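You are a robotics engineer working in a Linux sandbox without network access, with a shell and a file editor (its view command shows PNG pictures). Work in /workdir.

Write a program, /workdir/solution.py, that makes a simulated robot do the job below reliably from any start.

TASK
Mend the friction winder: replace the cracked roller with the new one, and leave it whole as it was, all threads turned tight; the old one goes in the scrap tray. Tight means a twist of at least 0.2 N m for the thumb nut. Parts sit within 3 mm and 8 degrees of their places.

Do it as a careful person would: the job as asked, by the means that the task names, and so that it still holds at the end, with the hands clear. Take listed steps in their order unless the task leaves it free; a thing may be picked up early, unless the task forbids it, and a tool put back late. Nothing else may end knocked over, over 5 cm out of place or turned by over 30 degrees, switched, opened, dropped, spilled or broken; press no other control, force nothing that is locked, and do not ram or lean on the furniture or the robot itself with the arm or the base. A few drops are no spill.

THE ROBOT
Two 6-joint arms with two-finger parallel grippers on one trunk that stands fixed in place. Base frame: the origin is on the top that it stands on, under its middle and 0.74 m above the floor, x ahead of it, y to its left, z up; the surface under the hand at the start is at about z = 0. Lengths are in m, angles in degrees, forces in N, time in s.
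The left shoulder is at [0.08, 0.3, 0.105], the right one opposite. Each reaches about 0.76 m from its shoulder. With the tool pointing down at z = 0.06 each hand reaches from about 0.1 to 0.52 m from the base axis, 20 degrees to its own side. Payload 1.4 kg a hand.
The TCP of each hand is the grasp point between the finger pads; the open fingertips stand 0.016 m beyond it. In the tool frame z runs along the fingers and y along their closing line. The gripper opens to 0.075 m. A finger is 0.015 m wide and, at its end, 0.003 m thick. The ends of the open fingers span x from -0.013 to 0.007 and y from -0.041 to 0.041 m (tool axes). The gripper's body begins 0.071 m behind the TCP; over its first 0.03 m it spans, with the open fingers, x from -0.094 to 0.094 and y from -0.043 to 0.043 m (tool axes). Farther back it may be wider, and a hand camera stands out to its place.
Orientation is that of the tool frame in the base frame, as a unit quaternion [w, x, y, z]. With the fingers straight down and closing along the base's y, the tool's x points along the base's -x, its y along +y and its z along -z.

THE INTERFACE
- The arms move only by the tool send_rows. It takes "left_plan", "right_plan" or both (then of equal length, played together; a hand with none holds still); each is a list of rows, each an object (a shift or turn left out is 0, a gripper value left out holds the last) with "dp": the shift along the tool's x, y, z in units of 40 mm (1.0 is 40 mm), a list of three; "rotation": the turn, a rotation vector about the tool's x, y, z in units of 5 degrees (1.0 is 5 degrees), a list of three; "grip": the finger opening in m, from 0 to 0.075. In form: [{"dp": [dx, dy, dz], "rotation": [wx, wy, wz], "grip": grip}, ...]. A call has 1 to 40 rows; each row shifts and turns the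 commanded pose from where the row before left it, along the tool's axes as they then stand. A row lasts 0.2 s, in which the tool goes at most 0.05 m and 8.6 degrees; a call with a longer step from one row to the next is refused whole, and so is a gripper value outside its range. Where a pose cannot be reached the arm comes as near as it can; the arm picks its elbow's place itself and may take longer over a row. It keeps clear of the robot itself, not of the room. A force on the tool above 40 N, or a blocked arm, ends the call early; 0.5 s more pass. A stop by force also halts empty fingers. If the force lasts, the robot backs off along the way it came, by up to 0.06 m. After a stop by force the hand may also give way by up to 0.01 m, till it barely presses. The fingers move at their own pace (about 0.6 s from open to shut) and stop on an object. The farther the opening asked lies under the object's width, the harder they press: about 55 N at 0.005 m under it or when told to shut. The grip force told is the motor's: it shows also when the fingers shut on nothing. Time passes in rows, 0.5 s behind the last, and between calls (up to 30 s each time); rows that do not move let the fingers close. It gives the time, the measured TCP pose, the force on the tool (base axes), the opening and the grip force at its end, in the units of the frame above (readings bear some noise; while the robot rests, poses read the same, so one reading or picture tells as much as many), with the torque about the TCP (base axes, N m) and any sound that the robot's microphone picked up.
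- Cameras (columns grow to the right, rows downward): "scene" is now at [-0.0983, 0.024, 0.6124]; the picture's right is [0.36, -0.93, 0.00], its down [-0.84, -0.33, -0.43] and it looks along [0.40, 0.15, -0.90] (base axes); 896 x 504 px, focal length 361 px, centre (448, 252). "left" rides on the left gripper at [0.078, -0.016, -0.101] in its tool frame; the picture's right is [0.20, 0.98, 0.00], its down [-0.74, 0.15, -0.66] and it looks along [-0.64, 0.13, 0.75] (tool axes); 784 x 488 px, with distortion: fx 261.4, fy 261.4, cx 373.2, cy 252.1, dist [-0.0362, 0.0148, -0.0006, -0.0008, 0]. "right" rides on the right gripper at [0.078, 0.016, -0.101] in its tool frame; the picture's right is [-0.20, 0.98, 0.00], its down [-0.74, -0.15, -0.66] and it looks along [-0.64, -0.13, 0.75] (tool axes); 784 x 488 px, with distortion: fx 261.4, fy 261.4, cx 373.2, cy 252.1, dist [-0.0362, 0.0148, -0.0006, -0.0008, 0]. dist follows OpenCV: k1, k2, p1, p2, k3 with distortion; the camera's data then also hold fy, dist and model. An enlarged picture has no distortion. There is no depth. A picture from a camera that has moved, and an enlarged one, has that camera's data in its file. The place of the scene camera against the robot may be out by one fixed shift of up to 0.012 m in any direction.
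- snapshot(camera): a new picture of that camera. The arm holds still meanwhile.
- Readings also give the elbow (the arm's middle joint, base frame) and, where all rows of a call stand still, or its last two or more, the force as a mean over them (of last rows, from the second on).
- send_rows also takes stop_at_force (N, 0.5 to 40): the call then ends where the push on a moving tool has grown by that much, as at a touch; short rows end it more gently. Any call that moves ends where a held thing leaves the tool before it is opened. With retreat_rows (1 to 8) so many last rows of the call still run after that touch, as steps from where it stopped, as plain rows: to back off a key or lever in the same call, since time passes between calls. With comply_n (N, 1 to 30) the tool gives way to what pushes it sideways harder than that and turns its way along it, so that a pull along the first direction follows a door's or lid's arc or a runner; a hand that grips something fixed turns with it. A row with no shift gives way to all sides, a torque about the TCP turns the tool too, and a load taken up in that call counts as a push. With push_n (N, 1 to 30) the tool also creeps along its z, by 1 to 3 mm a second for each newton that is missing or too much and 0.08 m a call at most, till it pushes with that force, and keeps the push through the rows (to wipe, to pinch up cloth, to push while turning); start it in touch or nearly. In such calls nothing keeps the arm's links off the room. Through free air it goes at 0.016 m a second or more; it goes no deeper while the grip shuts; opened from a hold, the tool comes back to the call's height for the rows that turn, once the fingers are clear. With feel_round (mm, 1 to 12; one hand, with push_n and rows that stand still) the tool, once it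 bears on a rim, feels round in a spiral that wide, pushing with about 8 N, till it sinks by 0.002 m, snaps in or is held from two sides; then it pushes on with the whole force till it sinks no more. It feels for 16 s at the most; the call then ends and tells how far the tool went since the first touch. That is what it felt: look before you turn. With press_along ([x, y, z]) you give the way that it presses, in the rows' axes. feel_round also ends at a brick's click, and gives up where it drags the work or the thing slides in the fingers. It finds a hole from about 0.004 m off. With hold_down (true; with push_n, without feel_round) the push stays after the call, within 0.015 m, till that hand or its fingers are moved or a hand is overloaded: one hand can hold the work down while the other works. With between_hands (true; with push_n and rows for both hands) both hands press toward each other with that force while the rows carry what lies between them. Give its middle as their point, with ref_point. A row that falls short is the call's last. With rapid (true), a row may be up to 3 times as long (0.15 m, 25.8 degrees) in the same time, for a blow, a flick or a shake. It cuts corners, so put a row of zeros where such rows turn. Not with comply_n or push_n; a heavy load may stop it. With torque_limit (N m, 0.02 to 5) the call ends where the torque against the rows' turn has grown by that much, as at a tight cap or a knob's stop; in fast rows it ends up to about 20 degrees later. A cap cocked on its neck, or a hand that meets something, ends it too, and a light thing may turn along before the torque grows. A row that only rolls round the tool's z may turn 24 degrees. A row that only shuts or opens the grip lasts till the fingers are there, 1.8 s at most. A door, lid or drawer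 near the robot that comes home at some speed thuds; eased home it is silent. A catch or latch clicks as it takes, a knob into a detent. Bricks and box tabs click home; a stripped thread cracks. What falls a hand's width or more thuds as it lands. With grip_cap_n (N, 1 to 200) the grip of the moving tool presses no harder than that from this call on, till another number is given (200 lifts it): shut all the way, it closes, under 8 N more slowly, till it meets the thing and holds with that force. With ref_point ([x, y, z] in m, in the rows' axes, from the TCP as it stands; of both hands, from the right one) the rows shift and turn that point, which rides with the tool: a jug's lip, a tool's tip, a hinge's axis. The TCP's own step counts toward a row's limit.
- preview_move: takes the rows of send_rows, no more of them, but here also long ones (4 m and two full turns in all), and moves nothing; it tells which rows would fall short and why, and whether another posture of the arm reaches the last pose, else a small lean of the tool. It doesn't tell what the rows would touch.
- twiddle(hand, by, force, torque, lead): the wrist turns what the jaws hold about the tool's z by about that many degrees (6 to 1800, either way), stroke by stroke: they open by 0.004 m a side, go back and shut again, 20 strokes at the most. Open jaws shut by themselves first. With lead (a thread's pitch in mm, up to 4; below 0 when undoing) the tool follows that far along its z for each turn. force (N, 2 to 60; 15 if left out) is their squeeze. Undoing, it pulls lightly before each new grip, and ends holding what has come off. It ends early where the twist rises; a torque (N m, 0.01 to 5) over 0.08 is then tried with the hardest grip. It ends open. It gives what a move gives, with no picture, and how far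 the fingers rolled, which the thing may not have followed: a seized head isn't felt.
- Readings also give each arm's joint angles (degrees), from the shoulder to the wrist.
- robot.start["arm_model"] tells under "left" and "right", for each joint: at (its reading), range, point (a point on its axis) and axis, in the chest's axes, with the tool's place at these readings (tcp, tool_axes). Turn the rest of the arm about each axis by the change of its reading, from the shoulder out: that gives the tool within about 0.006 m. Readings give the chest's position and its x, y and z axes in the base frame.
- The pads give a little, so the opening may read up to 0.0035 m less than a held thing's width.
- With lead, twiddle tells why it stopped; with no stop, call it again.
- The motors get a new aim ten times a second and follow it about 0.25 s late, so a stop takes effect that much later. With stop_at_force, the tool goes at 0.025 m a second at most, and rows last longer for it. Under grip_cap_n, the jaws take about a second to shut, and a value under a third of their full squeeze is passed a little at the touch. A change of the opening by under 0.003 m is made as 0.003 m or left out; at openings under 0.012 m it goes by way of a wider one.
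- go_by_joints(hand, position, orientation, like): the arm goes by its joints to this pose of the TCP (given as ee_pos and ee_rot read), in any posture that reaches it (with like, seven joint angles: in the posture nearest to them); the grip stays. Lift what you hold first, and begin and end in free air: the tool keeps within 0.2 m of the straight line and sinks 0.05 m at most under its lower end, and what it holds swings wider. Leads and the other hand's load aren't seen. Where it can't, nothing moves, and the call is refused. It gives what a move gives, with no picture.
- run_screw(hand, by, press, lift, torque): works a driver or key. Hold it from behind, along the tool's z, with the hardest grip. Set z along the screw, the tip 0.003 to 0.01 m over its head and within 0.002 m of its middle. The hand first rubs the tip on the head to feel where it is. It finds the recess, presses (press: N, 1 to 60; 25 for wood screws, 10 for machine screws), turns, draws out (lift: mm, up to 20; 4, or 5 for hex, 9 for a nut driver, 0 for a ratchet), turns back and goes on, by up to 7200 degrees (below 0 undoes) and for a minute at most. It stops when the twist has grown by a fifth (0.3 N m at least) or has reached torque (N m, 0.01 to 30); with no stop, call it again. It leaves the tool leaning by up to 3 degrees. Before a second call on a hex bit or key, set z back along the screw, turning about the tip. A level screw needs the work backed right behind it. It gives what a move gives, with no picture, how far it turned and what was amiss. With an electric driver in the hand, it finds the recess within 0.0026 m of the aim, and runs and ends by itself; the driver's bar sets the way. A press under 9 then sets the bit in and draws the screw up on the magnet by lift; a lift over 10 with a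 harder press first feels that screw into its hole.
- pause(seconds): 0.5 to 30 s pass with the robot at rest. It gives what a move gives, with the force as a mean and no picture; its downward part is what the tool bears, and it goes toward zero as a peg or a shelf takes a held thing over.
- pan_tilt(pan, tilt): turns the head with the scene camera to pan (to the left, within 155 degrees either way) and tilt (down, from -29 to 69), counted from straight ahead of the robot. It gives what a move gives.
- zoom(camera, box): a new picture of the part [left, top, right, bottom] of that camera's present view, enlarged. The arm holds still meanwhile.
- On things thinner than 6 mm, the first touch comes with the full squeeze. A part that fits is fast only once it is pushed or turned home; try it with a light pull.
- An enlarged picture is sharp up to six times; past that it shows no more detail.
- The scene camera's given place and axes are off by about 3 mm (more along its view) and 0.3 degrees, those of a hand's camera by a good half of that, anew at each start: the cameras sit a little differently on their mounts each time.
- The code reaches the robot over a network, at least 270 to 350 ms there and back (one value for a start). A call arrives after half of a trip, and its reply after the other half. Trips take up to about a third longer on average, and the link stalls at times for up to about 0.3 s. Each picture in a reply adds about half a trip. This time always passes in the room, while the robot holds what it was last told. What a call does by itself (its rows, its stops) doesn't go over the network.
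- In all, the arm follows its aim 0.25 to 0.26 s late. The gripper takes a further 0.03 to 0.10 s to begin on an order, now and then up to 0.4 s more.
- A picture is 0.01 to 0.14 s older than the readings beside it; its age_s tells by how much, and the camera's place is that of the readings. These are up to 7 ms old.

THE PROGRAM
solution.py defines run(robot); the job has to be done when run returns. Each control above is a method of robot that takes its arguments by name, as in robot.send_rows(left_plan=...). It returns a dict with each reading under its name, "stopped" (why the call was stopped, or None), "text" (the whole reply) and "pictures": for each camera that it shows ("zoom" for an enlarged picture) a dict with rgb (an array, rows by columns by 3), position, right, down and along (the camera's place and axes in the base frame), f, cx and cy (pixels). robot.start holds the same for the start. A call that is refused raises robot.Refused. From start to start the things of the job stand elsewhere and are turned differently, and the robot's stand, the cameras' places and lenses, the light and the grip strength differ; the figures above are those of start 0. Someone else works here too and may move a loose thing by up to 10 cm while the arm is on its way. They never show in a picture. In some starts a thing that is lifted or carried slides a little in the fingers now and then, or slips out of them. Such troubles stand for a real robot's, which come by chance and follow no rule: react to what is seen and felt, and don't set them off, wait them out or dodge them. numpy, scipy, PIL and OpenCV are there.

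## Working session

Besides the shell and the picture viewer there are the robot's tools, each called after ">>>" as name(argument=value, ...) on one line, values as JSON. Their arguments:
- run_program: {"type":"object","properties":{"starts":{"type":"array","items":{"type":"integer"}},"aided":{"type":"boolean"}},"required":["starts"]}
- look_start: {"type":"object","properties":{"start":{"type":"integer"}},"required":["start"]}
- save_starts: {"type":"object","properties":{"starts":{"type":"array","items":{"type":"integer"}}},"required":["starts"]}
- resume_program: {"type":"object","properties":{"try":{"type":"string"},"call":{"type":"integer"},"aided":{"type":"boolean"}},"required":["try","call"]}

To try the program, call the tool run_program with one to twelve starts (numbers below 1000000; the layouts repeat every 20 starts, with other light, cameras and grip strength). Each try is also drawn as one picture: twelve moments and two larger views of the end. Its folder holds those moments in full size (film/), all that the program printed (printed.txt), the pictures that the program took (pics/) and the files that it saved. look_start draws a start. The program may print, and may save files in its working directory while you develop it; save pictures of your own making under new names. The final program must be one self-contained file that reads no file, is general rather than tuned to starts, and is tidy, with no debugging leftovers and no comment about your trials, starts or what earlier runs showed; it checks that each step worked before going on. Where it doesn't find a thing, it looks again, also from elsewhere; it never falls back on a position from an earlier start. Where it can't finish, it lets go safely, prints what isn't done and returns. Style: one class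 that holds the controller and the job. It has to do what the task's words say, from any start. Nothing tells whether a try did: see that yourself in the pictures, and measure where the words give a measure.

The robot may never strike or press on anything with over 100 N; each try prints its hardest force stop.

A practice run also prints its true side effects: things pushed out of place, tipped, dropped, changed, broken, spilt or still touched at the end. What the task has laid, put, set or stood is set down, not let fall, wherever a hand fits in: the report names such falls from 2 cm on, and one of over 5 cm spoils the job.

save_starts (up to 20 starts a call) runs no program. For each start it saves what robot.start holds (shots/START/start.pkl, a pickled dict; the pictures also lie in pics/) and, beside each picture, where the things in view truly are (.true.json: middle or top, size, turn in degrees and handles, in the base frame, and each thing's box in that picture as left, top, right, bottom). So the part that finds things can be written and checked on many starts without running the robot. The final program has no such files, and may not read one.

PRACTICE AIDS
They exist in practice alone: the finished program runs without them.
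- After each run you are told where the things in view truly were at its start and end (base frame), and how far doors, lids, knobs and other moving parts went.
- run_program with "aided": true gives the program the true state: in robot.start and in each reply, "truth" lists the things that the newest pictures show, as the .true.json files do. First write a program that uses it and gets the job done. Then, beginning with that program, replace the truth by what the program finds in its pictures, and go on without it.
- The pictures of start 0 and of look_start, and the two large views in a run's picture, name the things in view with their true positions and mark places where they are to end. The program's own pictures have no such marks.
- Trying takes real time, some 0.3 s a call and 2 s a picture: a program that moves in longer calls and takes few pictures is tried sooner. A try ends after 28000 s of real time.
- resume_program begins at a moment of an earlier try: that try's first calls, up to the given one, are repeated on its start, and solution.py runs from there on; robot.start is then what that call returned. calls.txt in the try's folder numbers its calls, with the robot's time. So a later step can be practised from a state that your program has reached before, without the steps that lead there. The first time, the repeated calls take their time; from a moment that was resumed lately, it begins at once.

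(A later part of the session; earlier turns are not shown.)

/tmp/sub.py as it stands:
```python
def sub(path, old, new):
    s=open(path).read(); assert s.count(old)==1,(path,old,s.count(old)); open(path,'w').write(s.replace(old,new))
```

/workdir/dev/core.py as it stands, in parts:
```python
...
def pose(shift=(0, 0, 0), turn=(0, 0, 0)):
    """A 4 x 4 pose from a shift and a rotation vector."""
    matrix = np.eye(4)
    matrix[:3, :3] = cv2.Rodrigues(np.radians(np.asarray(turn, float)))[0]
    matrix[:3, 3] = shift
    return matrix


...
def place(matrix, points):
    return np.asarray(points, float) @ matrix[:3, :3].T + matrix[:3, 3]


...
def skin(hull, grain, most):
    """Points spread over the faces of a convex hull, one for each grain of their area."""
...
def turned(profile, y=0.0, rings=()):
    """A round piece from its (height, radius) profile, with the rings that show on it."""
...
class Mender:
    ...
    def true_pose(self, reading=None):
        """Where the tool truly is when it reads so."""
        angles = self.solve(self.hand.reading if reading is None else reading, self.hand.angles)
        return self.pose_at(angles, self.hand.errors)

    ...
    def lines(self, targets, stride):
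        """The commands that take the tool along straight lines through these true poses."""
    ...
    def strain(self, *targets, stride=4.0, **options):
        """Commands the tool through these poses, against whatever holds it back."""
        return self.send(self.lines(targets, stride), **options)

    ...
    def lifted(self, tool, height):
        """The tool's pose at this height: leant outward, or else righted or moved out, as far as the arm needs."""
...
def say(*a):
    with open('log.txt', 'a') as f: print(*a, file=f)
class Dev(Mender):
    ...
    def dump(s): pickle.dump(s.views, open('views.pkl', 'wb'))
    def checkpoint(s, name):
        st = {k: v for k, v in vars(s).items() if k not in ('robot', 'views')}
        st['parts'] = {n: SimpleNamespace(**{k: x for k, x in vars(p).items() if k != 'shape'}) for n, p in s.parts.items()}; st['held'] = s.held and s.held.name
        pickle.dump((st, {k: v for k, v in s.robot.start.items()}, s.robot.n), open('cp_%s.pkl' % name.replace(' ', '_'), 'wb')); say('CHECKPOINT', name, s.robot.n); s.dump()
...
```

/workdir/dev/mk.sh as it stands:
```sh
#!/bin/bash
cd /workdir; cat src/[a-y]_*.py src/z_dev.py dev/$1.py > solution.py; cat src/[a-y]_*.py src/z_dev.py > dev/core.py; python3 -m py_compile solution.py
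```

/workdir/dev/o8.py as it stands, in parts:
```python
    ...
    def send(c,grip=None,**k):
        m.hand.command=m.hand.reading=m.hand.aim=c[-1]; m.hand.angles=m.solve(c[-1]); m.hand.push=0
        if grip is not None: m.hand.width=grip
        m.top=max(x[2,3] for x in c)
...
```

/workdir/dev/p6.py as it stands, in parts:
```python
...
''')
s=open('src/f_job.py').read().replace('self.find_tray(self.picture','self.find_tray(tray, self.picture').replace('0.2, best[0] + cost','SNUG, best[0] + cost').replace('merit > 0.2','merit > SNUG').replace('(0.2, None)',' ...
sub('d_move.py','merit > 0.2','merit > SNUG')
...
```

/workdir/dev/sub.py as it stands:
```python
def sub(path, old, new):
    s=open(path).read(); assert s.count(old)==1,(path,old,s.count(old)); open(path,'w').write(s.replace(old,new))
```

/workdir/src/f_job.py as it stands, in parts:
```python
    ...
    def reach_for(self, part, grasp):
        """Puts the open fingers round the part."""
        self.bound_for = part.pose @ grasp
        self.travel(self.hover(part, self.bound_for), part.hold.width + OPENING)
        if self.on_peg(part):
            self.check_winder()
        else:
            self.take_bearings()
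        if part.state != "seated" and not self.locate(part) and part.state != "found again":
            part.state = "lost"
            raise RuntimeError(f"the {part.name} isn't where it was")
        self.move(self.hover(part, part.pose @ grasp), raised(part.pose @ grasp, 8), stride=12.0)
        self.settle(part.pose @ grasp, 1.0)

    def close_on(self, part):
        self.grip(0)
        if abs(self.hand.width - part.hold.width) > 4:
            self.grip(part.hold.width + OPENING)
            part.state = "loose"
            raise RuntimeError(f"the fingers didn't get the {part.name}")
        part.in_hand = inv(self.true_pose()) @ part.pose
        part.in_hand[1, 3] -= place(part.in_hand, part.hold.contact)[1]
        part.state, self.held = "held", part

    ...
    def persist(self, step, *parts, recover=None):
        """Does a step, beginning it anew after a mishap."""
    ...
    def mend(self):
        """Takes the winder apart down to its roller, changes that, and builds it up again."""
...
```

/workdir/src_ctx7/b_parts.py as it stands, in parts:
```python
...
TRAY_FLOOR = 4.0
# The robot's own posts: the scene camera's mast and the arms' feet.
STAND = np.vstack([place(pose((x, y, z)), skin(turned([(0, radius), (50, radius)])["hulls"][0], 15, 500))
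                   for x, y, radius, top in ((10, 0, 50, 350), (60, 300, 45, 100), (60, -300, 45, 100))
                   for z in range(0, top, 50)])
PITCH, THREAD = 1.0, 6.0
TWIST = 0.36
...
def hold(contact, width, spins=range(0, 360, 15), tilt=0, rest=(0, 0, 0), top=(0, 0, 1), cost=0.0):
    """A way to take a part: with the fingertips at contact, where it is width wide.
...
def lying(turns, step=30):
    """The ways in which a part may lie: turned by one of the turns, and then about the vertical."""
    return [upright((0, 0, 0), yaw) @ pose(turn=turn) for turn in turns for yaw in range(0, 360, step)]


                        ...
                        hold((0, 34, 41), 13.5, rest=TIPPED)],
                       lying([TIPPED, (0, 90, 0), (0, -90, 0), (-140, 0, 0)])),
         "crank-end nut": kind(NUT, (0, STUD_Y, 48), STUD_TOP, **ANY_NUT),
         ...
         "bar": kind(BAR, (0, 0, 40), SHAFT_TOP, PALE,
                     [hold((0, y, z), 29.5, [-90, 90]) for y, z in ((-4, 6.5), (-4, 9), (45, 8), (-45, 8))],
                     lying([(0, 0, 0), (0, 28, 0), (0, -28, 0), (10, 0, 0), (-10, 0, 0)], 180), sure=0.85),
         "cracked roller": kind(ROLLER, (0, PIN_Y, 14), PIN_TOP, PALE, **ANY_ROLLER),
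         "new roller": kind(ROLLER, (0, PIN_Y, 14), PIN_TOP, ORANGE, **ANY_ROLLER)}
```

View /tmp/s.png

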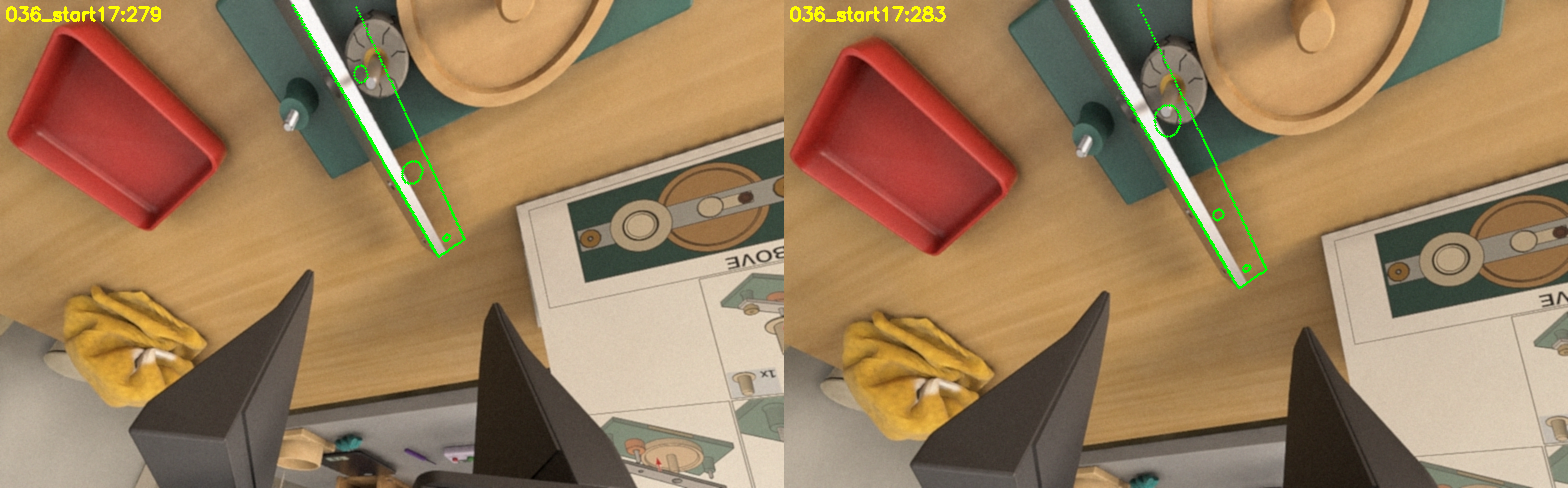

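```bash
cd /workdir; python3 - <<'E'
import sys; sys.path.insert(0,'dev')
from sub import sub
sub('src/b_parts.py','''# The robot's own posts: the scene camera's mast and the arms' feet.
STAND = np.vstack([place(pose((x, y, z)), skin(turned([(0, radius), (50, radius)])["hulls"][0], 15, 500))
                   for x, y, radius, top in ((10, 0, 50, 350), (60, 300, 45, 100), (60, -300, 45, 100))
                   for z in range(0, top, 50)])
''','''# The robot's own posts, as x, y, radius and height: the scene camera's mast and the arms' feet.
POSTS = (0, 0, 60, 50), (-10, 0, 45, 100), (-30, 0, 35, 350), (60, 300, 45, 100), (60, -300, 45, 100)
STAND = np.vstack([place(pose((x, y, z)), skin(turned([(0, radius), (50, radius)])["hulls"][0], 15, 500))
                   for x, y, radius, top in POSTS for z in range(0, top, 50)])
''')
sub('src/b_parts.py','(-140, 0, 0)','(147, 0, 0)')
sub('src/b_parts.py','''(45, 8), (-45, 8))],
                     lying([(0, 0, 0), (0, 28, 0), (0, -28, 0), (10, 0, 0), (-10, 0, 0)], 180), sure=0.85),''','''(45, 8), (-45, 8))]
                     + [hold((0, y, 4), 8, [-90, 90], top=(1, 0, 0), cost=10) for y in (-4, 55, -60)],
                     lying([(0, roll, 0) for roll in (0, 28, -28, 80, -80)] + [(10, 0, 0), (-10, 0, 0)], 180),
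                     sure=0.85),''')
sub('src/f_job.py','''            part.state = "loose"
            raise RuntimeError(f"the fingers didn't get''','''            part.state = "lost"
            raise RuntimeError(f"the fingers didn't get''')
E
cat > dev/z3.py <<'E'
# practice only: opens the fingers during a carry, to try the recovery
_strain = Mender.strain
def _falling(s, *targets, stride=4.0, **options):
    if getattr(s, 'armed', 0) and s.held and stride == 30.0:
        s.armed = 0; cmds = s.lines(targets, stride); k = int(s.rng.integers(2, max(3, len(cmds) - 4))) if s.rng.random() < 0.65 else 3
        k = min(k, len(cmds) - 1); s.send(cmds[:k])
        say('INJECT', s.held.name, place(inv(s.winder), s.true_pose()[:3, 3]).round(0))
        s.send((cmds[k:k + 3] + cmds[-1:] * 2)[:3], s.held.hold.width + 12)
        s.send([s.hand.command] * 3); s.strain(s.lifted(s.true_pose(), s.true_pose()[2, 3] + 25), stride=12.); s.send([s.hand.command] * 2, 0)
        return 'not dropped'
    return _strain(s, *targets, stride=stride, **options)
Dev.strain = _falling
SEED = 0; OFF = 0.3; ON = 1.0
def run(robot):
    m = Dev(robot); persist = m.persist; n = [0]
    m.rng = np.random.default_rng(int(robot.start['pictures']['scene']['rgb'].sum()) % 100000 + SEED)
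    def noting(step, *a, **k):
        m.armed = armed = bool(a) and m.rng.random() < (OFF if step == m.park else ON)
        try: persist(step, *a, **k)
        except RuntimeError:
            if a: say('RESULT FAILED', 'off' if step == m.park else 'on', a[0].name); m.checkpoint('fail_' + a[0].name)
            raise
        if armed: say('RESULT ok', 'off' if step == m.park else 'on', a[0].name)
        m.checkpoint('%02d' % n[0]); n[0] += 1
    Dev.persist = lambda s, *a, **k: noting(*a, **k)
    global print
    real = print; print = lambda *a: None if a[0].startswith('Mishap') else real(*a)
    try: m.mend()
    except Exception: say(traceback.format_exc()); real(traceback.format_exc()[-300:])
    finally: m.dump()
E
dev/mk.sh z3; python3 dev/o8.py > /tmp/o8_after.txt 2>&1; diff <(cut -d'|' -f1-5 /tmp/o8_before.txt) <(cut -d'|' -f1-5 /tmp/o8_after.txt) | grep '^>' | cut -c1-250; grep -v '1/0/-\?0 [0-9]*s' /tmp/o8_after.txt
```

```text
> start68 [215. 147.] [120 -74] r357 h144 e1.0 | [107  24] r292 h120 e1.0 | [ 80 164] r234 h97 e1.0 | [-104 -101] r259 h97 e1.0 | [163  66] r329 h113 e1.0 
> start69 [230. 132.] [-118  -44] r218 h144 e1.0 | [106  27] r310 h116 e1.0 | [ 77 167] r248 h95 e1.0 | [ -48 -170] r359 h95 e1.0 | [134 -71] r387 h106 e1.0 
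> start77 [265. 132.] [-124  -44] r227 h142 e1.0 | [-97  26] r179 h120 e1.0 | [ 84 251] r302 h143 e1.0 | [ -96 -142] r328 h97 e1.0 | [ 114 -127] r435 h110 e1.0 
> start43 [218. 147.] [-120  -60] r215 h136 e1.0 | [104  26] r292 h114 e1.0 | [ 74 166] r234 h93 e1.0 | [ -77 -158] r320 h93 e1.0 | [130 166] r290 h98 e1.0 
> start56 [226. 140.] [-128  -51] r215 h138 e1.0 | [ 69 158] r234 h146 e1.0 | [ 97 228] r271 h134 e1.0 | [  -2 -164] r363 h94 e1.0 | [  96 -178] r428 h242 e1.0 
> start58 [210. 135.] [-126  -47] r213 h137 e1.0 | [98 37] r279 h109 e1.0 | [ 70 163] r220 h95 e1.0 | [ -71 -159] r334 h94 e1.0 | [140 -19] r344 h103 e1.0 
```

>>> run_program(starts=[1,3,9,13,15,19], aided=true)

```text
start 1: the program crashed; ended at 1 s after 1 calls; force stops 0; side effects: none; picture: runs/038_start1/film.png
truly, at the start (base frame, m): drive wheel middle [0.27, 0.22, 0.04], turned -90.0 degrees; bridge bar middle [0.27, 0.19, 0.044], turned -90.0 degrees; thumb nut middle [0.27, 0.292, 0.056], turned -90.0 degrees; thumb nut middle [0.27, 0.088, 0.056], turned -90.0 degrees; winder crank middle [0.27, 0.234, 0.077], turned -90.0 degrees; yarn cone middle [0.27, 0.146, 0.086], turned -90.0 degrees; cracked roller middle [0.27, 0.147, 0.025], turned -90.0 degrees; winder scrap top [0.267, -0.075, 0.004], turned -97.0 degrees; yellow t-shirt middle [0.428, -0.336, 0.032], its own corners (two of the hem, then the upper outer ends) [[0.349, -0.34, 0.001], [0.421, -0.332, 0.001], [0.477, -0.434, 0.001], [0.373, -0.259, 0.001]], the middle of its top edge [0.512, -0.358, 0.005], 20% lying open; winder base middle [0.27, 0.19, 0.032], turned -90.0 degrees; leaflet middle [0.536, 0.485, 0.133], turned -93.0 degrees; spares tray middle [0.199, 0.416, 0.006], turned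 -98.0 degrees; scrap tray middle [0.267, -0.075, 0.014], turned -97.0 degrees
truly, at the end (base frame, m): drive wheel middle [0.27, 0.22, 0.04], turned -90.0 degrees; bridge bar middle [0.27, 0.19, 0.044], turned -90.0 degrees; thumb nut middle [0.27, 0.292, 0.056], turned -90.0 degrees; thumb nut middle [0.27, 0.088, 0.056], turned -90.0 degrees; winder crank middle [0.27, 0.234, 0.077], turned -90.0 degrees; yarn cone middle [0.27, 0.146, 0.086], turned -90.0 degrees; cracked roller middle [0.27, 0.147, 0.025], turned -90.0 degrees; winder scrap top [0.267, -0.075, 0.004], turned -97.0 degrees; yellow t-shirt middle [0.428, -0.336, 0.032], its own corners (two of the hem, then the upper outer ends) [[0.349, -0.34, 0.001], [0.421, -0.332, 0.001], [0.477, -0.434, 0.001], [0.373, -0.259, 0.001]], the middle of its top edge [0.512, -0.358, 0.005], 20% lying open; winder base middle [0.27, 0.19, 0.032], turned -90.0 degrees; leaflet middle [0.536, 0.485, 0.133], turned -93.0 degrees; spares tray middle [0.199, 0.416, 0.006], turned -98.0 degrees; scrap tray middle [0.267, -0.075, 0.014], turned -97.0 degrees
_free)
    ~~~~~~~~~~~~^^^^^^^^^^^^^^^^^^^^^^^^^^^^^^^^^^^^^^
  File "solution.py", line 1582, in <lambda>
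    Dev.persist = lambda s, *a, **k: noting(*a, **k)
                                     ~~~~~~^^^^^^^^^
  File "solution.py", line 1576, in noting
    try: persist(step, *a, **k)
         ~~~~~~~^^^^^^^^^^^^^^^
  File "solution.py", line 1416, in persist
    return step(*parts)
  File "solution.py", line 731, in withdraw
    self.move(self.lifted(self.true_pose(), self.true_pose()[2, 3] + 45))
    ~~~~~~~~~^^^^^^^^^^^^^^^^^^^^^^^^^^^^^^^^^^^^^^^^^^^^^^^^^^^^^^^^^^^^
  File "solution.py", line 632, in move
    self.arrive(self.strain(*targets, stride=stride, **options))
                ~~~~~~~~~~~^^^^^^^^^^^^^^^^^^^^^^^^^^^^^^^^^^^^
  File "solution.py", line 1568, in _falling
    return _strain(s, *targets, stride=stride, **options)
  File "solution.py", line 628, in strain
    return self.send(self.lines(targets, stride), **options)
           ~~~~~~~~~^^^^^^^^^^^^^^^^^^^^^^^^^^^^^^^^^^^^^^^^
  File "solution.py", line 1531, in send
    say('      . %d t%.0f n%d' % (s.robot.n, r['clock'], len(commands)), t[:3, 3].round(1), 'y%.1f l%.1f' % (heading(t), 180 - lean(t)), 'lag', s.lag().round(1), 'Fz %.0f Tz %.2f w%.1f' % (r[h.name + '_ft_force'][2], h.twist, h.width), s.extra())
    ~~~^^^^^^^^^^^^^^^^^^^^^^^^^^^^^^^^^^^^^^^^^^^^^^^^^^^^^^^^^^^^^^^^^^^^^^^^^^^^^^^^^^^^^^^^^^^^^^^^^^^^^^^^^^^^^^^^^^^^^^^^^^^^^^^^^^^^^^^^^^^^^^^^^^^^^^^^^^^^^^^^^^^^^^^^^^^^^^^^^^^^^^^^^^^^^^^^^^^^^^^^^^^^^^^^^^^^^^^^^^^^^^^^^^^^^^^^^^^^^^^
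  File "solution.py", line 1485, in say
    with open('log.txt', 'a') as f: print(*a, file=f)
                                    ~~~~~^^^^^^^^^^^^
TypeError: run.<locals>.<lambda>() got an unexpected keyword argument 'file'

During handling of the above exception, another exception occurred:

Traceback (most recent call last):
  File "solution.py", line 1586, in run
    except Exception: say(traceback.format_exc()); real(traceback.format_exc()[-300:])
                      ~~~^^^^^^^^^^^^^^^^^^^^^^^^
  File "solution.py", line 1485, in say
    with open('log.txt', 'a') as f: print(*a, file=f)
                                    ~~~~~^^^^^^^^^^^^
TypeError: run.<locals>.<lambda>() got an unexpected keyword argument 'file'

start 3: the program crashed; ended at 1 s after 1 calls; force stops 0; side effects: none; picture: runs/038_start3/film.png
truly, at the start (base frame, m): drive wheel middle [0.22, 0.17, 0.04], turned -90.0 degrees; new roller middle [0.212, 0.363, 0.015], turned -103.0 degrees; bridge bar middle [0.22, 0.14, 0.044], turned -90.0 degrees; thumb nut middle [0.22, 0.242, 0.056], turned -90.0 degrees; thumb nut middle [0.22, 0.038, 0.056], turned -90.0 degrees; winder crank middle [0.22, 0.184, 0.077], turned -90.0 degrees; yarn cone middle [0.22, 0.096, 0.086], turned -90.0 degrees; winder scrap top [0.217, -0.115, 0.004], turned -98.0 degrees; yellow t-shirt middle [0.378, -0.386, 0.032], its own corners (two of the hem, then the upper outer ends) [[0.299, -0.39, 0.001], [0.371, -0.382, 0.001], [0.427, -0.484, 0.001], [0.323, -0.309, 0.001]], the middle of its top edge [0.462, -0.408, 0.005], 20% lying open; leaflet middle [0.53, 0.299, 0.133], turned -96.0 degrees; spares tray middle [0.212, 0.363, 0.006], turned -103.0 degrees; winder base middle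 [0.22, 0.14, 0.032], turned -90.0 degrees; scrap tray middle [0.217, -0.115, 0.014], turned -98.0 degrees; mini skein middle [0.81, -0.3, 0.037], turned -70.0 degrees
truly, at the end (base frame, m): drive wheel middle [0.22, 0.17, 0.04], turned -90.0 degrees; new roller middle [0.212, 0.363, 0.015], turned -103.0 degrees; bridge bar middle [0.22, 0.14, 0.044], turned -90.0 degrees; thumb nut middle [0.22, 0.242, 0.056], turned -90.0 degrees; thumb nut middle [0.22, 0.038, 0.056], turned -90.0 degrees; winder crank middle [0.22, 0.184, 0.077], turned -90.0 degrees; yarn cone middle [0.22, 0.096, 0.086], turned -90.0 degrees; winder scrap top [0.217, -0.115, 0.004], turned -98.0 degrees; leaflet middle [0.53, 0.299, 0.133], turned -96.0 degrees; yellow t-shirt middle [0.378, -0.386, 0.032], its own corners (two of the hem, then the upper outer ends) [[0.299, -0.39, 0.001], [0.371, -0.382, 0.001], [0.427, -0.484, 0.001], [0.323, -0.309, 0.001]], the middle of its top edge [0.462, -0.408, 0.005], 20% lying open; spares tray middle [0.212, 0.363, 0.006], turned -103.0 degrees; winder base middle [0.22, 0.14, 0.032], turned -90.0 degrees; scrap tray middle [0.217, -0.115, 0.014], turned -98.0 degrees; mini skein middle [0.81, -0.3, 0.037], turned -70.0 degrees
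_free)
    ~~~~~~~~~~~~^^^^^^^^^^^^^^^^^^^^^^^^^^^^^^^^^^^^^^
  File "solution.py", line 1582, in <lambda>
    Dev.persist = lambda s, *a, **k: noting(*a, **k)
                                     ~~~~~~^^^^^^^^^
  File "solution.py", line 1576, in noting
    try: persist(step, *a, **k)
         ~~~~~~~^^^^^^^^^^^^^^^
  File "solution.py", line 1416, in persist
    return step(*parts)
  File "solution.py", line 731, in withdraw
    self.move(self.lifted(self.true_pose(), self.true_pose()[2, 3] + 45))
    ~~~~~~~~~^^^^^^^^^^^^^^^^^^^^^^^^^^^^^^^^^^^^^^^^^^^^^^^^^^^^^^^^^^^^
  File "solution.py", line 632, in move
    self.arrive(self.strain(*targets, stride=stride, **options))
                ~~~~~~~~~~~^^^^^^^^^^^^^^^^^^^^^^^^^^^^^^^^^^^^
  File "solution.py", line 1568, in _falling
    return _strain(s, *targets, stride=stride, **options)
  File "solution.py", line 628, in strain
    return self.send(self.lines(targets, stride), **options)
           ~~~~~~~~~^^^^^^^^^^^^^^^^^^^^^^^^^^^^^^^^^^^^^^^^
  File "solution.py", line 1531, in send
    say('      . %d t%.0f n%d' % (s.robot.n, r['clock'], len(commands)), t[:3, 3].round(1), 'y%.1f l%.1f' % (heading(t), 180 - lean(t)), 'lag', s.lag().round(1), 'Fz %.0f Tz %.2f w%.1f' % (r[h.name + '_ft_force'][2], h.twist, h.width), s.extra())
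    ~~~^^^^^^^^^^^^^^^^^^^^^^^^^^^^^^^^^^^^^^^^^^^^^^^^^^^^^^^^^^^^^^^^^^^^^^^^^^^^^^^^^^^^^^^^^^^^^^^^^^^^^^^^^^^^^^^^^^^^^^^^^^^^^^^^^^^^^^^^^^^^^^^^^^^^^^^^^^^^^^^^^^^^^^^^^^^^^^^^^^^^^^^^^^^^^^^^^^^^^^^^^^^^^^^^^^^^^^^^^^^^^^^^^^^^^^^^^^^^^^^
  File "solution.py", line 1485, in say
    with open('log.txt', 'a') as f: print(*a, file=f)
                                    ~~~~~^^^^^^^^^^^^
TypeError: run.<locals>.<lambda>() got an unexpected keyword argument 'file'

During handling of the above exception, another exception occurred:

Traceback (most recent call last):
  File "solution.py", line 1586, in run
    except Exception: say(traceback.format_exc()); real(traceback.format_exc()[-300:])
                      ~~~^^^^^^^^^^^^^^^^^^^^^^^^
  File "solution.py", line 1485, in say
    with open('log.txt', 'a') as f: print(*a, file=f)
                                    ~~~~~^^^^^^^^^^^^
TypeError: run.<locals>.<lambda>() got an unexpected keyword argument 'file'

start 9: the program crashed; ended at 2 s after 1 calls; force stops 0; side effects: none; picture: runs/038_start9/film.png
truly, at the start (base frame, m): drive wheel middle [0.22, 0.17, 0.04], turned -90.0 degrees; new roller middle [0.208, 0.363, 0.015], turned -78.0 degrees; bridge bar middle [0.22, 0.14, 0.044], turned -90.0 degrees; thumb nut middle [0.22, 0.242, 0.056], turned -90.0 degrees; thumb nut middle [0.22, 0.038, 0.056], turned -90.0 degrees; winder crank middle [0.22, 0.184, 0.077], turned -90.0 degrees; yarn cone middle [0.22, 0.096, 0.086], turned -90.0 degrees; winder scrap top [0.207, -0.133, 0.004], turned -123.0 degrees; yellow t-shirt middle [0.378, -0.386, 0.032], its own corners (two of the hem, then the upper outer ends) [[0.299, -0.39, 0.001], [0.371, -0.382, 0.001], [0.427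, -0.484, 0.001], [0.323, -0.309, 0.001]], the middle of its top edge [0.462, -0.408, 0.005], 20% lying open; leaflet middle [0.514, 0.424, 0.133], turned -94.0 degrees; spares tray middle [0.208, 0.363, 0.006], turned -78.0 degrees; winder base middle [0.22, 0.14, 0.032], turned -90.0 degrees; scrap tray middle [0.207, -0.133, 0.014], turned -123.0 degrees; yarn guide middle [0.737, 0.292, 0.224], slid to -0.0 (shut 0.0, open 0.012); mini skein middle [0.81, -0.3, 0.037], turned -70.0 degrees
truly, at the end (base frame, m): drive wheel middle [0.22, 0.17, 0.04], turned -90.0 degrees; new roller middle [0.208, 0.363, 0.015], turned -78.0 degrees; bridge bar middle [0.22, 0.14, 0.044], turned -90.0 degrees; thumb nut middle [0.22, 0.242, 0.056], turned -90.0 degrees; thumb nut middle [0.22, 0.038, 0.056], turned -90.0 degrees; winder crank middle [0.22, 0.184, 0.077], turned -90.0 degrees; yarn cone middle [0.22, 0.096, 0.086], turned -90.0 degrees; winder scrap top [0.207, -0.133, 0.004], turned -123.0 degrees; yellow t-shirt middle [0.378, -0.386, 0.032], its own corners (two of the hem, then the upper outer ends) [[0.299, -0.39, 0.001], [0.371, -0.382, 0.001], [0.427, -0.484, 0.001], [0.323, -0.309, 0.001]], the middle of its top edge [0.462, -0.408, 0.005], 20% lying open; leaflet middle [0.514, 0.424, 0.133], turned -94.0 degrees; spares tray middle [0.208, 0.363, 0.006], turned -78.0 degrees; winder base middle [0.22, 0.14, 0.032], turned -90.0 degrees; scrap tray middle [0.207, -0.133, 0.014], turned -123.0 degrees; yarn guide middle [0.737, 0.292, 0.224], slid to -0.0 (shut 0.0, open 0.012); mini skein middle [0.81, -0.3, 0.037], turned -70.0 degrees
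truly, parts that move: yarn guide slides from 0 (shut) to 12 (open) mm: -0 at the start, -0 to -0 on the way, -0 at the end
_free)
    ~~~~~~~~~~~~^^^^^^^^^^^^^^^^^^^^^^^^^^^^^^^^^^^^^^
  File "solution.py", line 1582, in <lambda>
    Dev.persist = lambda s, *a, **k: noting(*a, **k)
                                     ~~~~~~^^^^^^^^^
  File "solution.py", line 1576, in noting
    try: persist(step, *a, **k)
         ~~~~~~~^^^^^^^^^^^^^^^
  File "solution.py", line 1416, in persist
    return step(*parts)
  File "solution.py", line 731, in withdraw
    self.move(self.lifted(self.true_pose(), self.true_pose()[2, 3] + 45))
    ~~~~~~~~~^^^^^^^^^^^^^^^^^^^^^^^^^^^^^^^^^^^^^^^^^^^^^^^^^^^^^^^^^^^^
  File "solution.py", line 632, in move
    self.arrive(self.strain(*targets, stride=stride, **options))
                ~~~~~~~~~~~^^^^^^^^^^^^^^^^^^^^^^^^^^^^^^^^^^^^
  File "solution.py", line 1568, in _falling
    return _strain(s, *targets, stride=stride, **options)
  File "solution.py", line 628, in strain
    return self.send(self.lines(targets, stride), **options)
           ~~~~~~~~~^^^^^^^^^^^^^^^^^^^^^^^^^^^^^^^^^^^^^^^^
  File "solution.py", line 1531, in send
    say('      . %d t%.0f n%d' % (s.robot.n, r['clock'], len(commands)), t[:3, 3].round(1), 'y%.1f l%.1f' % (heading(t), 180 - lean(t)), 'lag', s.lag().round(1), 'Fz %.0f Tz %.2f w%.1f' % (r[h.name + '_ft_force'][2], h.twist, h.width), s.extra())
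    ~~~^^^^^^^^^^^^^^^^^^^^^^^^^^^^^^^^^^^^^^^^^^^^^^^^^^^^^^^^^^^^^^^^^^^^^^^^^^^^^^^^^^^^^^^^^^^^^^^^^^^^^^^^^^^^^^^^^^^^^^^^^^^^^^^^^^^^^^^^^^^^^^^^^^^^^^^^^^^^^^^^^^^^^^^^^^^^^^^^^^^^^^^^^^^^^^^^^^^^^^^^^^^^^^^^^^^^^^^^^^^^^^^^^^^^^^^^^^^^^^^
  File "solution.py", line 1485, in say
    with open('log.txt', 'a') as f: print(*a, file=f)
                                    ~~~~~^^^^^^^^^^^^
TypeError: run.<locals>.<lambda>() got an unexpected keyword argument 'file'

During handling of the above exception, another exception occurred:

Traceback (most recent call last):
  File "solution.py", line 1586, in run
    except Exception: say(traceback.format_exc()); real(traceback.format_exc()[-300:])
                      ~~~^^^^^^^^^^^^^^^^^^^^^^^^
  File "solution.py", line 1485, in say
    with open('log.txt', 'a') as f: print(*a, file=f)
                                    ~~~~~^^^^^^^^^^^^
TypeError: run.<locals>.<lambda>() got an unexpected keyword argument 'file'

start 13: the program crashed; ended at 1 s after 1 calls; force stops 0; side effects: none; picture: runs/038_start13/film.png
truly, at the start (base frame, m): drive wheel middle [0.27, 0.17, 0.04], turned -90.0 degrees; new roller middle [0.228, 0.384, 0.015], turned -126.0 degrees; bridge bar middle [0.27, 0.14, 0.044], turned -90.0 degrees; thumb nut middle [0.27, 0.242, 0.056], turned -90.0 degrees; thumb nut middle [0.27, 0.038, 0.056], turned -90.0 degrees; winder crank middle [0.27, 0.184, 0.077], turned -90.0 degrees; yarn cone middle [0.27, 0.096, 0.086], turned -90.0 degrees; winder scrap top [0.233, -0.109, 0.004], turned -96.0 degrees; yellow t-shirt middle [0.428, -0.386, 0.032], its own corners (two of the hem, then the upper outer ends) [[0.349, -0.39, 0.001], [0.421, -0.382, 0.001], [0.477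, -0.484, 0.001], [0.373, -0.309, 0.001]], the middle of its top edge [0.512, -0.408, 0.005], 20% lying open; leaflet middle [0.528, 0.425, 0.133], turned -98.0 degrees; spares tray middle [0.228, 0.384, 0.006], turned -126.0 degrees; winder base middle [0.27, 0.14, 0.032], turned -90.0 degrees; scrap tray middle [0.233, -0.109, 0.014], turned -96.0 degrees; yarn guide middle [0.787, 0.292, 0.224], slid to -0.0 (shut 0.0, open 0.012)
truly, at the end (base frame, m): drive wheel middle [0.27, 0.17, 0.04], turned -90.0 degrees; new roller middle [0.228, 0.384, 0.015], turned -126.0 degrees; bridge bar middle [0.27, 0.14, 0.044], turned -90.0 degrees; thumb nut middle [0.27, 0.242, 0.056], turned -90.0 degrees; thumb nut middle [0.27, 0.038, 0.056], turned -90.0 degrees; winder crank middle [0.27, 0.184, 0.077], turned -90.0 degrees; yarn cone middle [0.27, 0.096, 0.086], turned -90.0 degrees; winder scrap top [0.233, -0.109, 0.004], turned -96.0 degrees; yellow t-shirt middle [0.428, -0.386, 0.032], its own corners (two of the hem, then the upper outer ends) [[0.349, -0.39, 0.001], [0.421, -0.382, 0.001], [0.477, -0.484, 0.001], [0.373, -0.309, 0.001]], the middle of its top edge [0.512, -0.408, 0.005], 20% lying open; leaflet middle [0.528, 0.425, 0.133], turned -98.0 degrees; spares tray middle [0.228, 0.384, 0.006], turned -126.0 degrees; winder base middle [0.27, 0.14, 0.032], turned -90.0 degrees; scrap tray middle [0.233, -0.109, 0.014], turned -96.0 degrees; yarn guide middle [0.787, 0.292, 0.224], slid to -0.0 (shut 0.0, open 0.012)
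truly, parts that move: yarn guide slides from 0 (shut) to 12 (open) mm: -0 at the start, -0 to -0 on the way, -0 at the end
_free)
    ~~~~~~~~~~~~^^^^^^^^^^^^^^^^^^^^^^^^^^^^^^^^^^^^^^
  File "solution.py", line 1582, in <lambda>
    Dev.persist = lambda s, *a, **k: noting(*a, **k)
                                     ~~~~~~^^^^^^^^^
  File "solution.py", line 1576, in noting
    try: persist(step, *a, **k)
         ~~~~~~~^^^^^^^^^^^^^^^
  File "solution.py", line 1416, in persist
    return step(*parts)
  File "solution.py", line 731, in withdraw
    self.move(self.lifted(self.true_pose(), self.true_pose()[2, 3] + 45))
    ~~~~~~~~~^^^^^^^^^^^^^^^^^^^^^^^^^^^^^^^^^^^^^^^^^^^^^^^^^^^^^^^^^^^^
  File "solution.py", line 632, in move
    self.arrive(self.strain(*targets, stride=stride, **options))
                ~~~~~~~~~~~^^^^^^^^^^^^^^^^^^^^^^^^^^^^^^^^^^^^
  File "solution.py", line 1568, in _falling
    return _strain(s, *targets, stride=stride, **options)
  File "solution.py", line 628, in strain
    return self.send(self.lines(targets, stride), **options)
           ~~~~~~~~~^^^^^^^^^^^^^^^^^^^^^^^^^^^^^^^^^^^^^^^^
  File "solution.py", line 1531, in send
    say('      . %d t%.0f n%d' % (s.robot.n, r['clock'], len(commands)), t[:3, 3].round(1), 'y%.1f l%.1f' % (heading(t), 180 - lean(t)), 'lag', s.lag().round(1), 'Fz %.0f Tz %.2f w%.1f' % (r[h.name + '_ft_force'][2], h.twist, h.width), s.extra())
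    ~~~^^^^^^^^^^^^^^^^^^^^^^^^^^^^^^^^^^^^^^^^^^^^^^^^^^^^^^^^^^^^^^^^^^^^^^^^^^^^^^^^^^^^^^^^^^^^^^^^^^^^^^^^^^^^^^^^^^^^^^^^^^^^^^^^^^^^^^^^^^^^^^^^^^^^^^^^^^^^^^^^^^^^^^^^^^^^^^^^^^^^^^^^^^^^^^^^^^^^^^^^^^^^^^^^^^^^^^^^^^^^^^^^^^^^^^^^^^^^^^^
  File "solution.py", line 1485, in say
    with open('log.txt', 'a') as f: print(*a, file=f)
                                    ~~~~~^^^^^^^^^^^^
TypeError: run.<locals>.<lambda>() got an unexpected keyword argument 'file'

During handling of the above exception, another exception occurred:

Traceback (most recent call last):
  File "solution.py", line 1586, in run
    except Exception: say(traceback.format_exc()); real(traceback.format_exc()[-300:])
                      ~~~^^^^^^^^^^^^^^^^^^^^^^^^
  File "solution.py", line 1485, in say
    with open('log.txt', 'a') as f: print(*a, file=f)
                                    ~~~~~^^^^^^^^^^^^
TypeError: run.<locals>.<lambda>() got an unexpected keyword argument 'file'

start 15: the program crashed; ended at 1 s after 1 calls; force stops 0; side effects: none; picture: runs/038_start15/film.png
truly, at the start (base frame, m): drive wheel middle [0.22, 0.22, 0.04], turned -90.0 degrees; bridge bar middle [0.22, 0.19, 0.044], turned -90.0 degrees; thumb nut middle [0.22, 0.292, 0.056], turned -90.0 degrees; thumb nut middle [0.22, 0.088, 0.056], turned -90.0 degrees; winder crank middle [0.22, 0.234, 0.077], turned -90.0 degrees; yarn cone middle [0.22, 0.146, 0.086], turned -90.0 degrees; winder scrap top [0.178, -0.035, 0.004], turned 163.0 degrees; yellow t-shirt middle [0.378, -0.336, 0.032], its own corners (two of the hem, then the upper outer ends) [[0.299, -0.34, 0.001], [0.371, -0.332, 0.001], [0.427, -0.434, 0.001], [0.323, -0.259, 0.001]], the middle of its top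 edge [0.462, -0.358, 0.005], 20% lying open; leaflet middle [0.553, 0.355, 0.133], turned -89.0 degrees; winder base middle [0.22, 0.19, 0.032], turned -90.0 degrees; spares tray middle [0.188, 0.425, 0.006], turned -71.0 degrees; scrap tray middle [0.178, -0.035, 0.014], turned 163.0 degrees; yarn guide middle [0.737, 0.342, 0.224], slid to -0.0 (shut 0.0, open 0.012); mini skein middle [0.81, -0.25, 0.037], turned -70.0 degrees
truly, at the end (base frame, m): drive wheel middle [0.22, 0.22, 0.04], turned -90.0 degrees; bridge bar middle [0.22, 0.19, 0.044], turned -90.0 degrees; thumb nut middle [0.22, 0.292, 0.056], turned -90.0 degrees; thumb nut middle [0.22, 0.088, 0.056], turned -90.0 degrees; winder crank middle [0.22, 0.234, 0.077], turned -90.0 degrees; yarn cone middle [0.22, 0.146, 0.086], turned -90.0 degrees; winder scrap top [0.178, -0.035, 0.004], turned 163.0 degrees; yellow t-shirt middle [0.378, -0.336, 0.032], its own corners (two of the hem, then the upper outer ends) [[0.299, -0.34, 0.001], [0.371, -0.332, 0.001], [0.427, -0.434, 0.001], [0.323, -0.259, 0.001]], the middle of its top edge [0.462, -0.358, 0.005], 20% lying open; leaflet middle [0.553, 0.355, 0.133], turned -89.0 degrees; winder base middle [0.22, 0.19, 0.032], turned -90.0 degrees; spares tray middle [0.188, 0.425, 0.006], turned -71.0 degrees; yarn guide middle [0.737, 0.342, 0.224], slid to -0.0 (shut 0.0, open 0.012); scrap tray middle [0.178, -0.035, 0.014], turned 163.0 degrees; mini skein middle [0.81, -0.25, 0.037], turned -70.0 degrees
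truly, parts that move: yarn guide slides from 0 (shut) to 12 (open) mm: -0 at the start, -0 to -0 on the way, -0 at the end
_free)
    ~~~~~~~~~~~~^^^^^^^^^^^^^^^^^^^^^^^^^^^^^^^^^^^^^^
  File "solution.py", line 1582, in <lambda>
    Dev.persist = lambda s, *a, **k: noting(*a, **k)
                                     ~~~~~~^^^^^^^^^
  File "solution.py", line 1576, in noting
    try: persist(step, *a, **k)
         ~~~~~~~^^^^^^^^^^^^^^^
  File "solution.py", line 1416, in persist
    return step(*parts)
  File "solution.py", line 731, in withdraw
    self.move(self.lifted(self.true_pose(), self.true_pose()[2, 3] + 45))
    ~~~~~~~~~^^^^^^^^^^^^^^^^^^^^^^^^^^^^^^^^^^^^^^^^^^^^^^^^^^^^^^^^^^^^
  File "solution.py", line 632, in move
    self.arrive(self.strain(*targets, stride=stride, **options))
                ~~~~~~~~~~~^^^^^^^^^^^^^^^^^^^^^^^^^^^^^^^^^^^^
  File "solution.py", line 1568, in _falling
    return _strain(s, *targets, stride=stride, **options)
  File "solution.py", line 628, in strain
    return self.send(self.lines(targets, stride), **options)
           ~~~~~~~~~^^^^^^^^^^^^^^^^^^^^^^^^^^^^^^^^^^^^^^^^
  File "solution.py", line 1531, in send
    say('      . %d t%.0f n%d' % (s.robot.n, r['clock'], len(commands)), t[:3, 3].round(1), 'y%.1f l%.1f' % (heading(t), 180 - lean(t)), 'lag', s.lag().round(1), 'Fz %.0f Tz %.2f w%.1f' % (r[h.name + '_ft_force'][2], h.twist, h.width), s.extra())
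    ~~~^^^^^^^^^^^^^^^^^^^^^^^^^^^^^^^^^^^^^^^^^^^^^^^^^^^^^^^^^^^^^^^^^^^^^^^^^^^^^^^^^^^^^^^^^^^^^^^^^^^^^^^^^^^^^^^^^^^^^^^^^^^^^^^^^^^^^^^^^^^^^^^^^^^^^^^^^^^^^^^^^^^^^^^^^^^^^^^^^^^^^^^^^^^^^^^^^^^^^^^^^^^^^^^^^^^^^^^^^^^^^^^^^^^^^^^^^^^^^^^
  File "solution.py", line 1485, in say
    with open('log.txt', 'a') as f: print(*a, file=f)
                                    ~~~~~^^^^^^^^^^^^
TypeError: run.<locals>.<lambda>() got an unexpected keyword argument 'file'

During handling of the above exception, another exception occurred:

Traceback (most recent call last):
  File "solution.py", line 1586, in run
    except Exception: say(traceback.format_exc()); real(traceback.format_exc()[-300:])
                      ~~~^^^^^^^^^^^^^^^^^^^^^^^^
  File "solution.py", line 1485, in say
    with open('log.txt', 'a') as f: print(*a, file=f)
                                    ~~~~~^^^^^^^^^^^^
TypeError: run.<locals>.<lambda>() got an unexpected keyword argument 'file'

start 19: the program crashed; ended at 1 s after 1 calls; force stops 0; side effects: none; picture: runs/038_start19/film.png
truly, at the start (base frame, m): drive wheel middle [0.27, 0.17, 0.04], turned -90.0 degrees; new roller middle [0.205, 0.35, 0.015], turned -99.0 degrees; bridge bar middle [0.27, 0.14, 0.044], turned -90.0 degrees; thumb nut middle [0.27, 0.242, 0.056], turned -90.0 degrees; thumb nut middle [0.27, 0.038, 0.056], turned -90.0 degrees; winder crank middle [0.27, 0.184, 0.077], turned -90.0 degrees; yarn cone middle [0.27, 0.096, 0.086], turned -90.0 degrees; cracked roller middle [0.27, 0.097, 0.025], turned -90.0 degrees; winder scrap top [0.265, -0.1, 0.004], turned -127.0 degrees; yellow t-shirt middle [0.428, -0.386, 0.032], its own corners (two of the hem, then the upper outer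 ends) [[0.349, -0.39, 0.001], [0.421, -0.382, 0.001], [0.477, -0.484, 0.001], [0.373, -0.309, 0.001]], the middle of its top edge [0.512, -0.408, 0.005], 20% lying open; leaflet middle [0.559, 0.429, 0.133], turned -79.0 degrees; winder base middle [0.27, 0.14, 0.032], turned -90.0 degrees; spares tray middle [0.205, 0.35, 0.006], turned -99.0 degrees; scrap tray middle [0.265, -0.1, 0.014], turned -127.0 degrees
truly, at the end (base frame, m): drive wheel middle [0.27, 0.17, 0.04], turned -90.0 degrees; new roller middle [0.205, 0.35, 0.015], turned -99.0 degrees; bridge bar middle [0.27, 0.14, 0.044], turned -90.0 degrees; thumb nut middle [0.27, 0.242, 0.056], turned -90.0 degrees; thumb nut middle [0.27, 0.038, 0.056], turned -90.0 degrees; winder crank middle [0.27, 0.184, 0.077], turned -90.0 degrees; yarn cone middle [0.27, 0.096, 0.086], turned -90.0 degrees; cracked roller middle [0.27, 0.097, 0.025], turned -90.0 degrees; winder scrap top [0.265, -0.1, 0.004], turned -127.0 degrees; yellow t-shirt middle [0.428, -0.386, 0.032], its own corners (two of the hem, then the upper outer ends) [[0.349, -0.39, 0.001], [0.421, -0.382, 0.001], [0.477, -0.484, 0.001], [0.373, -0.309, 0.001]], the middle of its top edge [0.512, -0.408, 0.005], 20% lying open; leaflet middle [0.559, 0.429, 0.133], turned -79.0 degrees; winder base middle [0.27, 0.14, 0.032], turned -90.0 degrees; spares tray middle [0.205, 0.35, 0.006], turned -99.0 degrees; scrap tray middle [0.265, -0.1, 0.014], turned -127.0 degrees
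_free)
    ~~~~~~~~~~~~^^^^^^^^^^^^^^^^^^^^^^^^^^^^^^^^^^^^^^
  File "solution.py", line 1582, in <lambda>
    Dev.persist = lambda s, *a, **k: noting(*a, **k)
                                     ~~~~~~^^^^^^^^^
  File "solution.py", line 1576, in noting
    try: persist(step, *a, **k)
         ~~~~~~~^^^^^^^^^^^^^^^
  File "solution.py", line 1416, in persist
    return step(*parts)
  File "solution.py", line 731, in withdraw
    self.move(self.lifted(self.true_pose(), self.true_pose()[2, 3] + 45))
    ~~~~~~~~~^^^^^^^^^^^^^^^^^^^^^^^^^^^^^^^^^^^^^^^^^^^^^^^^^^^^^^^^^^^^
  File "solution.py", line 632, in move
    self.arrive(self.strain(*targets, stride=stride, **options))
                ~~~~~~~~~~~^^^^^^^^^^^^^^^^^^^^^^^^^^^^^^^^^^^^
  File "solution.py", line 1568, in _falling
    return _strain(s, *targets, stride=stride, **options)
  File "solution.py", line 628, in strain
    return self.send(self.lines(targets, stride), **options)
           ~~~~~~~~~^^^^^^^^^^^^^^^^^^^^^^^^^^^^^^^^^^^^^^^^
  File "solution.py", line 1531, in send
    say('      . %d t%.0f n%d' % (s.robot.n, r['clock'], len(commands)), t[:3, 3].round(1), 'y%.1f l%.1f' % (heading(t), 180 - lean(t)), 'lag', s.lag().round(1), 'Fz %.0f Tz %.2f w%.1f' % (r[h.name + '_ft_force'][2], h.twist, h.width), s.extra())
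    ~~~^^^^^^^^^^^^^^^^^^^^^^^^^^^^^^^^^^^^^^^^^^^^^^^^^^^^^^^^^^^^^^^^^^^^^^^^^^^^^^^^^^^^^^^^^^^^^^^^^^^^^^^^^^^^^^^^^^^^^^^^^^^^^^^^^^^^^^^^^^^^^^^^^^^^^^^^^^^^^^^^^^^^^^^^^^^^^^^^^^^^^^^^^^^^^^^^^^^^^^^^^^^^^^^^^^^^^^^^^^^^^^^^^^^^^^^^^^^^^^^
  File "solution.py", line 1485, in say
    with open('log.txt', 'a') as f: print(*a, file=f)
                                    ~~~~~^^^^^^^^^^^^
TypeError: run.<locals>.<lambda>() got an unexpected keyword argument 'file'

During handling of the above exception, another exception occurred:

Traceback (most recent call last):
  File "solution.py", line 1586, in run
    except Exception: say(traceback.format_exc()); real(traceback.format_exc()[-300:])
                      ~~~^^^^^^^^^^^^^^^^^^^^^^^^
  File "solution.py", line 1485, in say
    with open('log.txt', 'a') as f: print(*a, file=f)
                                    ~~~~~^^^^^^^^^^^^
TypeError: run.<locals>.<lambda>() got an unexpected keyword argument 'file'
```

```bash
cd /workdir; python3 - <<'E'
import sys; sys.path.insert(0,'dev')
from sub import sub
sub('dev/z3.py',"print = lambda *a: None if a[0].startswith('Mishap') else real(*a)","print = lambda *a, **k: None if str(a[0]).startswith('Mishap') else real(*a, **k)")
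E
dev/mk.sh z3
```

```text
(no output)
```

>>> run_program(starts=[1,3], aided=true)

```text
start 1: the program ran to its end; ended at 1462 s after 474 calls; force stops 0; side effects: none; picture: runs/039_start1/film.png
truly, at the start (base frame, m): drive wheel middle [0.27, 0.22, 0.04], turned -90.0 degrees; bridge bar middle [0.27, 0.19, 0.044], turned -90.0 degrees; thumb nut middle [0.27, 0.292, 0.056], turned -90.0 degrees; thumb nut middle [0.27, 0.088, 0.056], turned -90.0 degrees; winder crank middle [0.27, 0.234, 0.077], turned -90.0 degrees; yarn cone middle [0.27, 0.146, 0.086], turned -90.0 degrees; cracked roller middle [0.27, 0.147, 0.025], turned -90.0 degrees; winder scrap top [0.267, -0.075, 0.004], turned -97.0 degrees; yellow t-shirt middle [0.428, -0.336, 0.032], its own corners (two of the hem, then the upper outer ends) [[0.349, -0.34, 0.001], [0.421, -0.332, 0.001], [0.477, -0.434, 0.001], [0.373, -0.259, 0.001]], the middle of its top edge [0.512, -0.358, 0.005], 20% lying open; winder base middle [0.27, 0.19, 0.032], turned -90.0 degrees; leaflet middle [0.536, 0.485, 0.133], turned -93.0 degrees; spares tray middle [0.199, 0.416, 0.006], turned -98.0 degrees; scrap tray middle [0.267, -0.075, 0.014], turned -97.0 degrees
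truly, at the end (base frame, m): drive wheel middle [0.27, 0.22, 0.04], turned -90.0 degrees; new roller middle [0.199, 0.416, 0.015], turned -98.0 degrees; bridge bar middle [0.27, 0.19, 0.044], turned -90.0 degrees; thumb nut middle [0.27, 0.292, 0.056], turned -90.0 degrees; thumb nut middle [0.27, 0.088, 0.056], turned -90.0 degrees; winder crank middle [0.27, 0.234, 0.077], turned -90.0 degrees; yarn cone middle [0.555, 0.086, 0.025], turned -12.0 degrees; cracked roller middle [0.27, 0.146, 0.025], turned -90.0 degrees; winder scrap top [0.267, -0.075, 0.004], turned -97.0 degrees; spares tray middle [0.199, 0.416, 0.006], turned -98.0 degrees; yellow t-shirt middle [0.428, -0.336, 0.032], its own corners (two of the hem, then the upper outer ends) [[0.349, -0.34, 0.001], [0.421, -0.332, 0.001], [0.477, -0.434, 0.001], [0.373, -0.259, 0.001]], the middle of its top edge [0.512, -0.358, 0.005], 20% lying open; winder base middle [0.27, 0.19, 0.032], turned -90.0 degrees; leaflet middle [0.536, 0.485, 0.133], turned -93.0 degrees
truly, parts that move: yarn guide slides from 0 (shut) to 12 (open) mm: -0 at the start, -0 to -0 on the way, -0 at the end
Giving up, as the same step failed again and again. Not done: take off the cone, take off the crank, take off the crank-end nut, take off the cone-end nut, take off the bar, scrap the cracked roller, fit the new roller, fit the bar, fit the cone-end nut, fit the crank-end nut, fit the crank, fit the cone

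start 3: the program ran to its end; ended at 881 s after 433 calls; force stops 0; side effects: none; picture: runs/039_start3/film.png
truly, at the start (base frame, m): drive wheel middle [0.22, 0.17, 0.04], turned -90.0 degrees; new roller middle [0.212, 0.363, 0.015], turned -103.0 degrees; bridge bar middle [0.22, 0.14, 0.044], turned -90.0 degrees; thumb nut middle [0.22, 0.242, 0.056], turned -90.0 degrees; thumb nut middle [0.22, 0.038, 0.056], turned -90.0 degrees; winder crank middle [0.22, 0.184, 0.077], turned -90.0 degrees; yarn cone middle [0.22, 0.096, 0.086], turned -90.0 degrees; winder scrap top [0.217, -0.115, 0.004], turned -98.0 degrees; yellow t-shirt middle [0.378, -0.386, 0.032], its own corners (two of the hem, then the upper outer ends) [[0.299, -0.39, 0.001], [0.371, -0.382, 0.001], [0.427, -0.484, 0.001], [0.323, -0.309, 0.001]], the middle of its top edge [0.462, -0.408, 0.005], 20% lying open; leaflet middle [0.53, 0.299, 0.133], turned -96.0 degrees; spares tray middle [0.212, 0.363, 0.006], turned -103.0 degrees; winder base middle [0.22, 0.14, 0.032], turned -90.0 degrees; scrap tray middle [0.217, -0.115, 0.014], turned -98.0 degrees; mini skein middle [0.81, -0.3, 0.037], turned -70.0 degrees
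truly, at the end (base frame, m): drive wheel middle [0.22, 0.168, 0.04], turned -89.0 degrees; new roller middle [0.212, 0.363, 0.015], turned -103.0 degrees; bridge bar middle [0.22, 0.139, 0.044], turned -89.0 degrees; thumb nut middle [0.291, 0.319, 0.008], turned 30.0 degrees; thumb nut middle [0.107, 0.109, 0.008], turned 93.0 degrees; winder crank middle [0.319, 0.252, 0.022], turned -90.0 degrees; yarn cone middle [0.334, 0.142, 0.037], turned -142.0 degrees; cracked roller middle [0.221, 0.095, 0.025], turned -89.0 degrees; winder scrap top [0.217, -0.115, 0.004], turned -98.0 degrees; winder base middle [0.22, 0.139, 0.032], turned -89.0 degrees; scrap tray middle [0.217, -0.115, 0.014], turned -98.0 degrees; spares tray middle [0.212, 0.363, 0.006], turned -103.0 degrees; yellow t-shirt middle [0.378, -0.386, 0.032], its own corners (two of the hem, then the upper outer ends) [[0.299, -0.39, 0.001], [0.371, -0.382, 0.001], [0.427, -0.484, 0.001], [0.323, -0.309, 0.001]], the middle of its top edge [0.462, -0.408, 0.005], 20% lying open; leaflet middle [0.53, 0.299, 0.133], turned -96.0 degrees
Giving up, as the same step failed again and again. Not done: take off the cone-end nut, take off the bar, scrap the cracked roller, fit the new roller, fit the bar, fit the cone-end nut, fit the crank-end nut, fit the crank, fit the cone
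Not done: take the hand clear of the work
```

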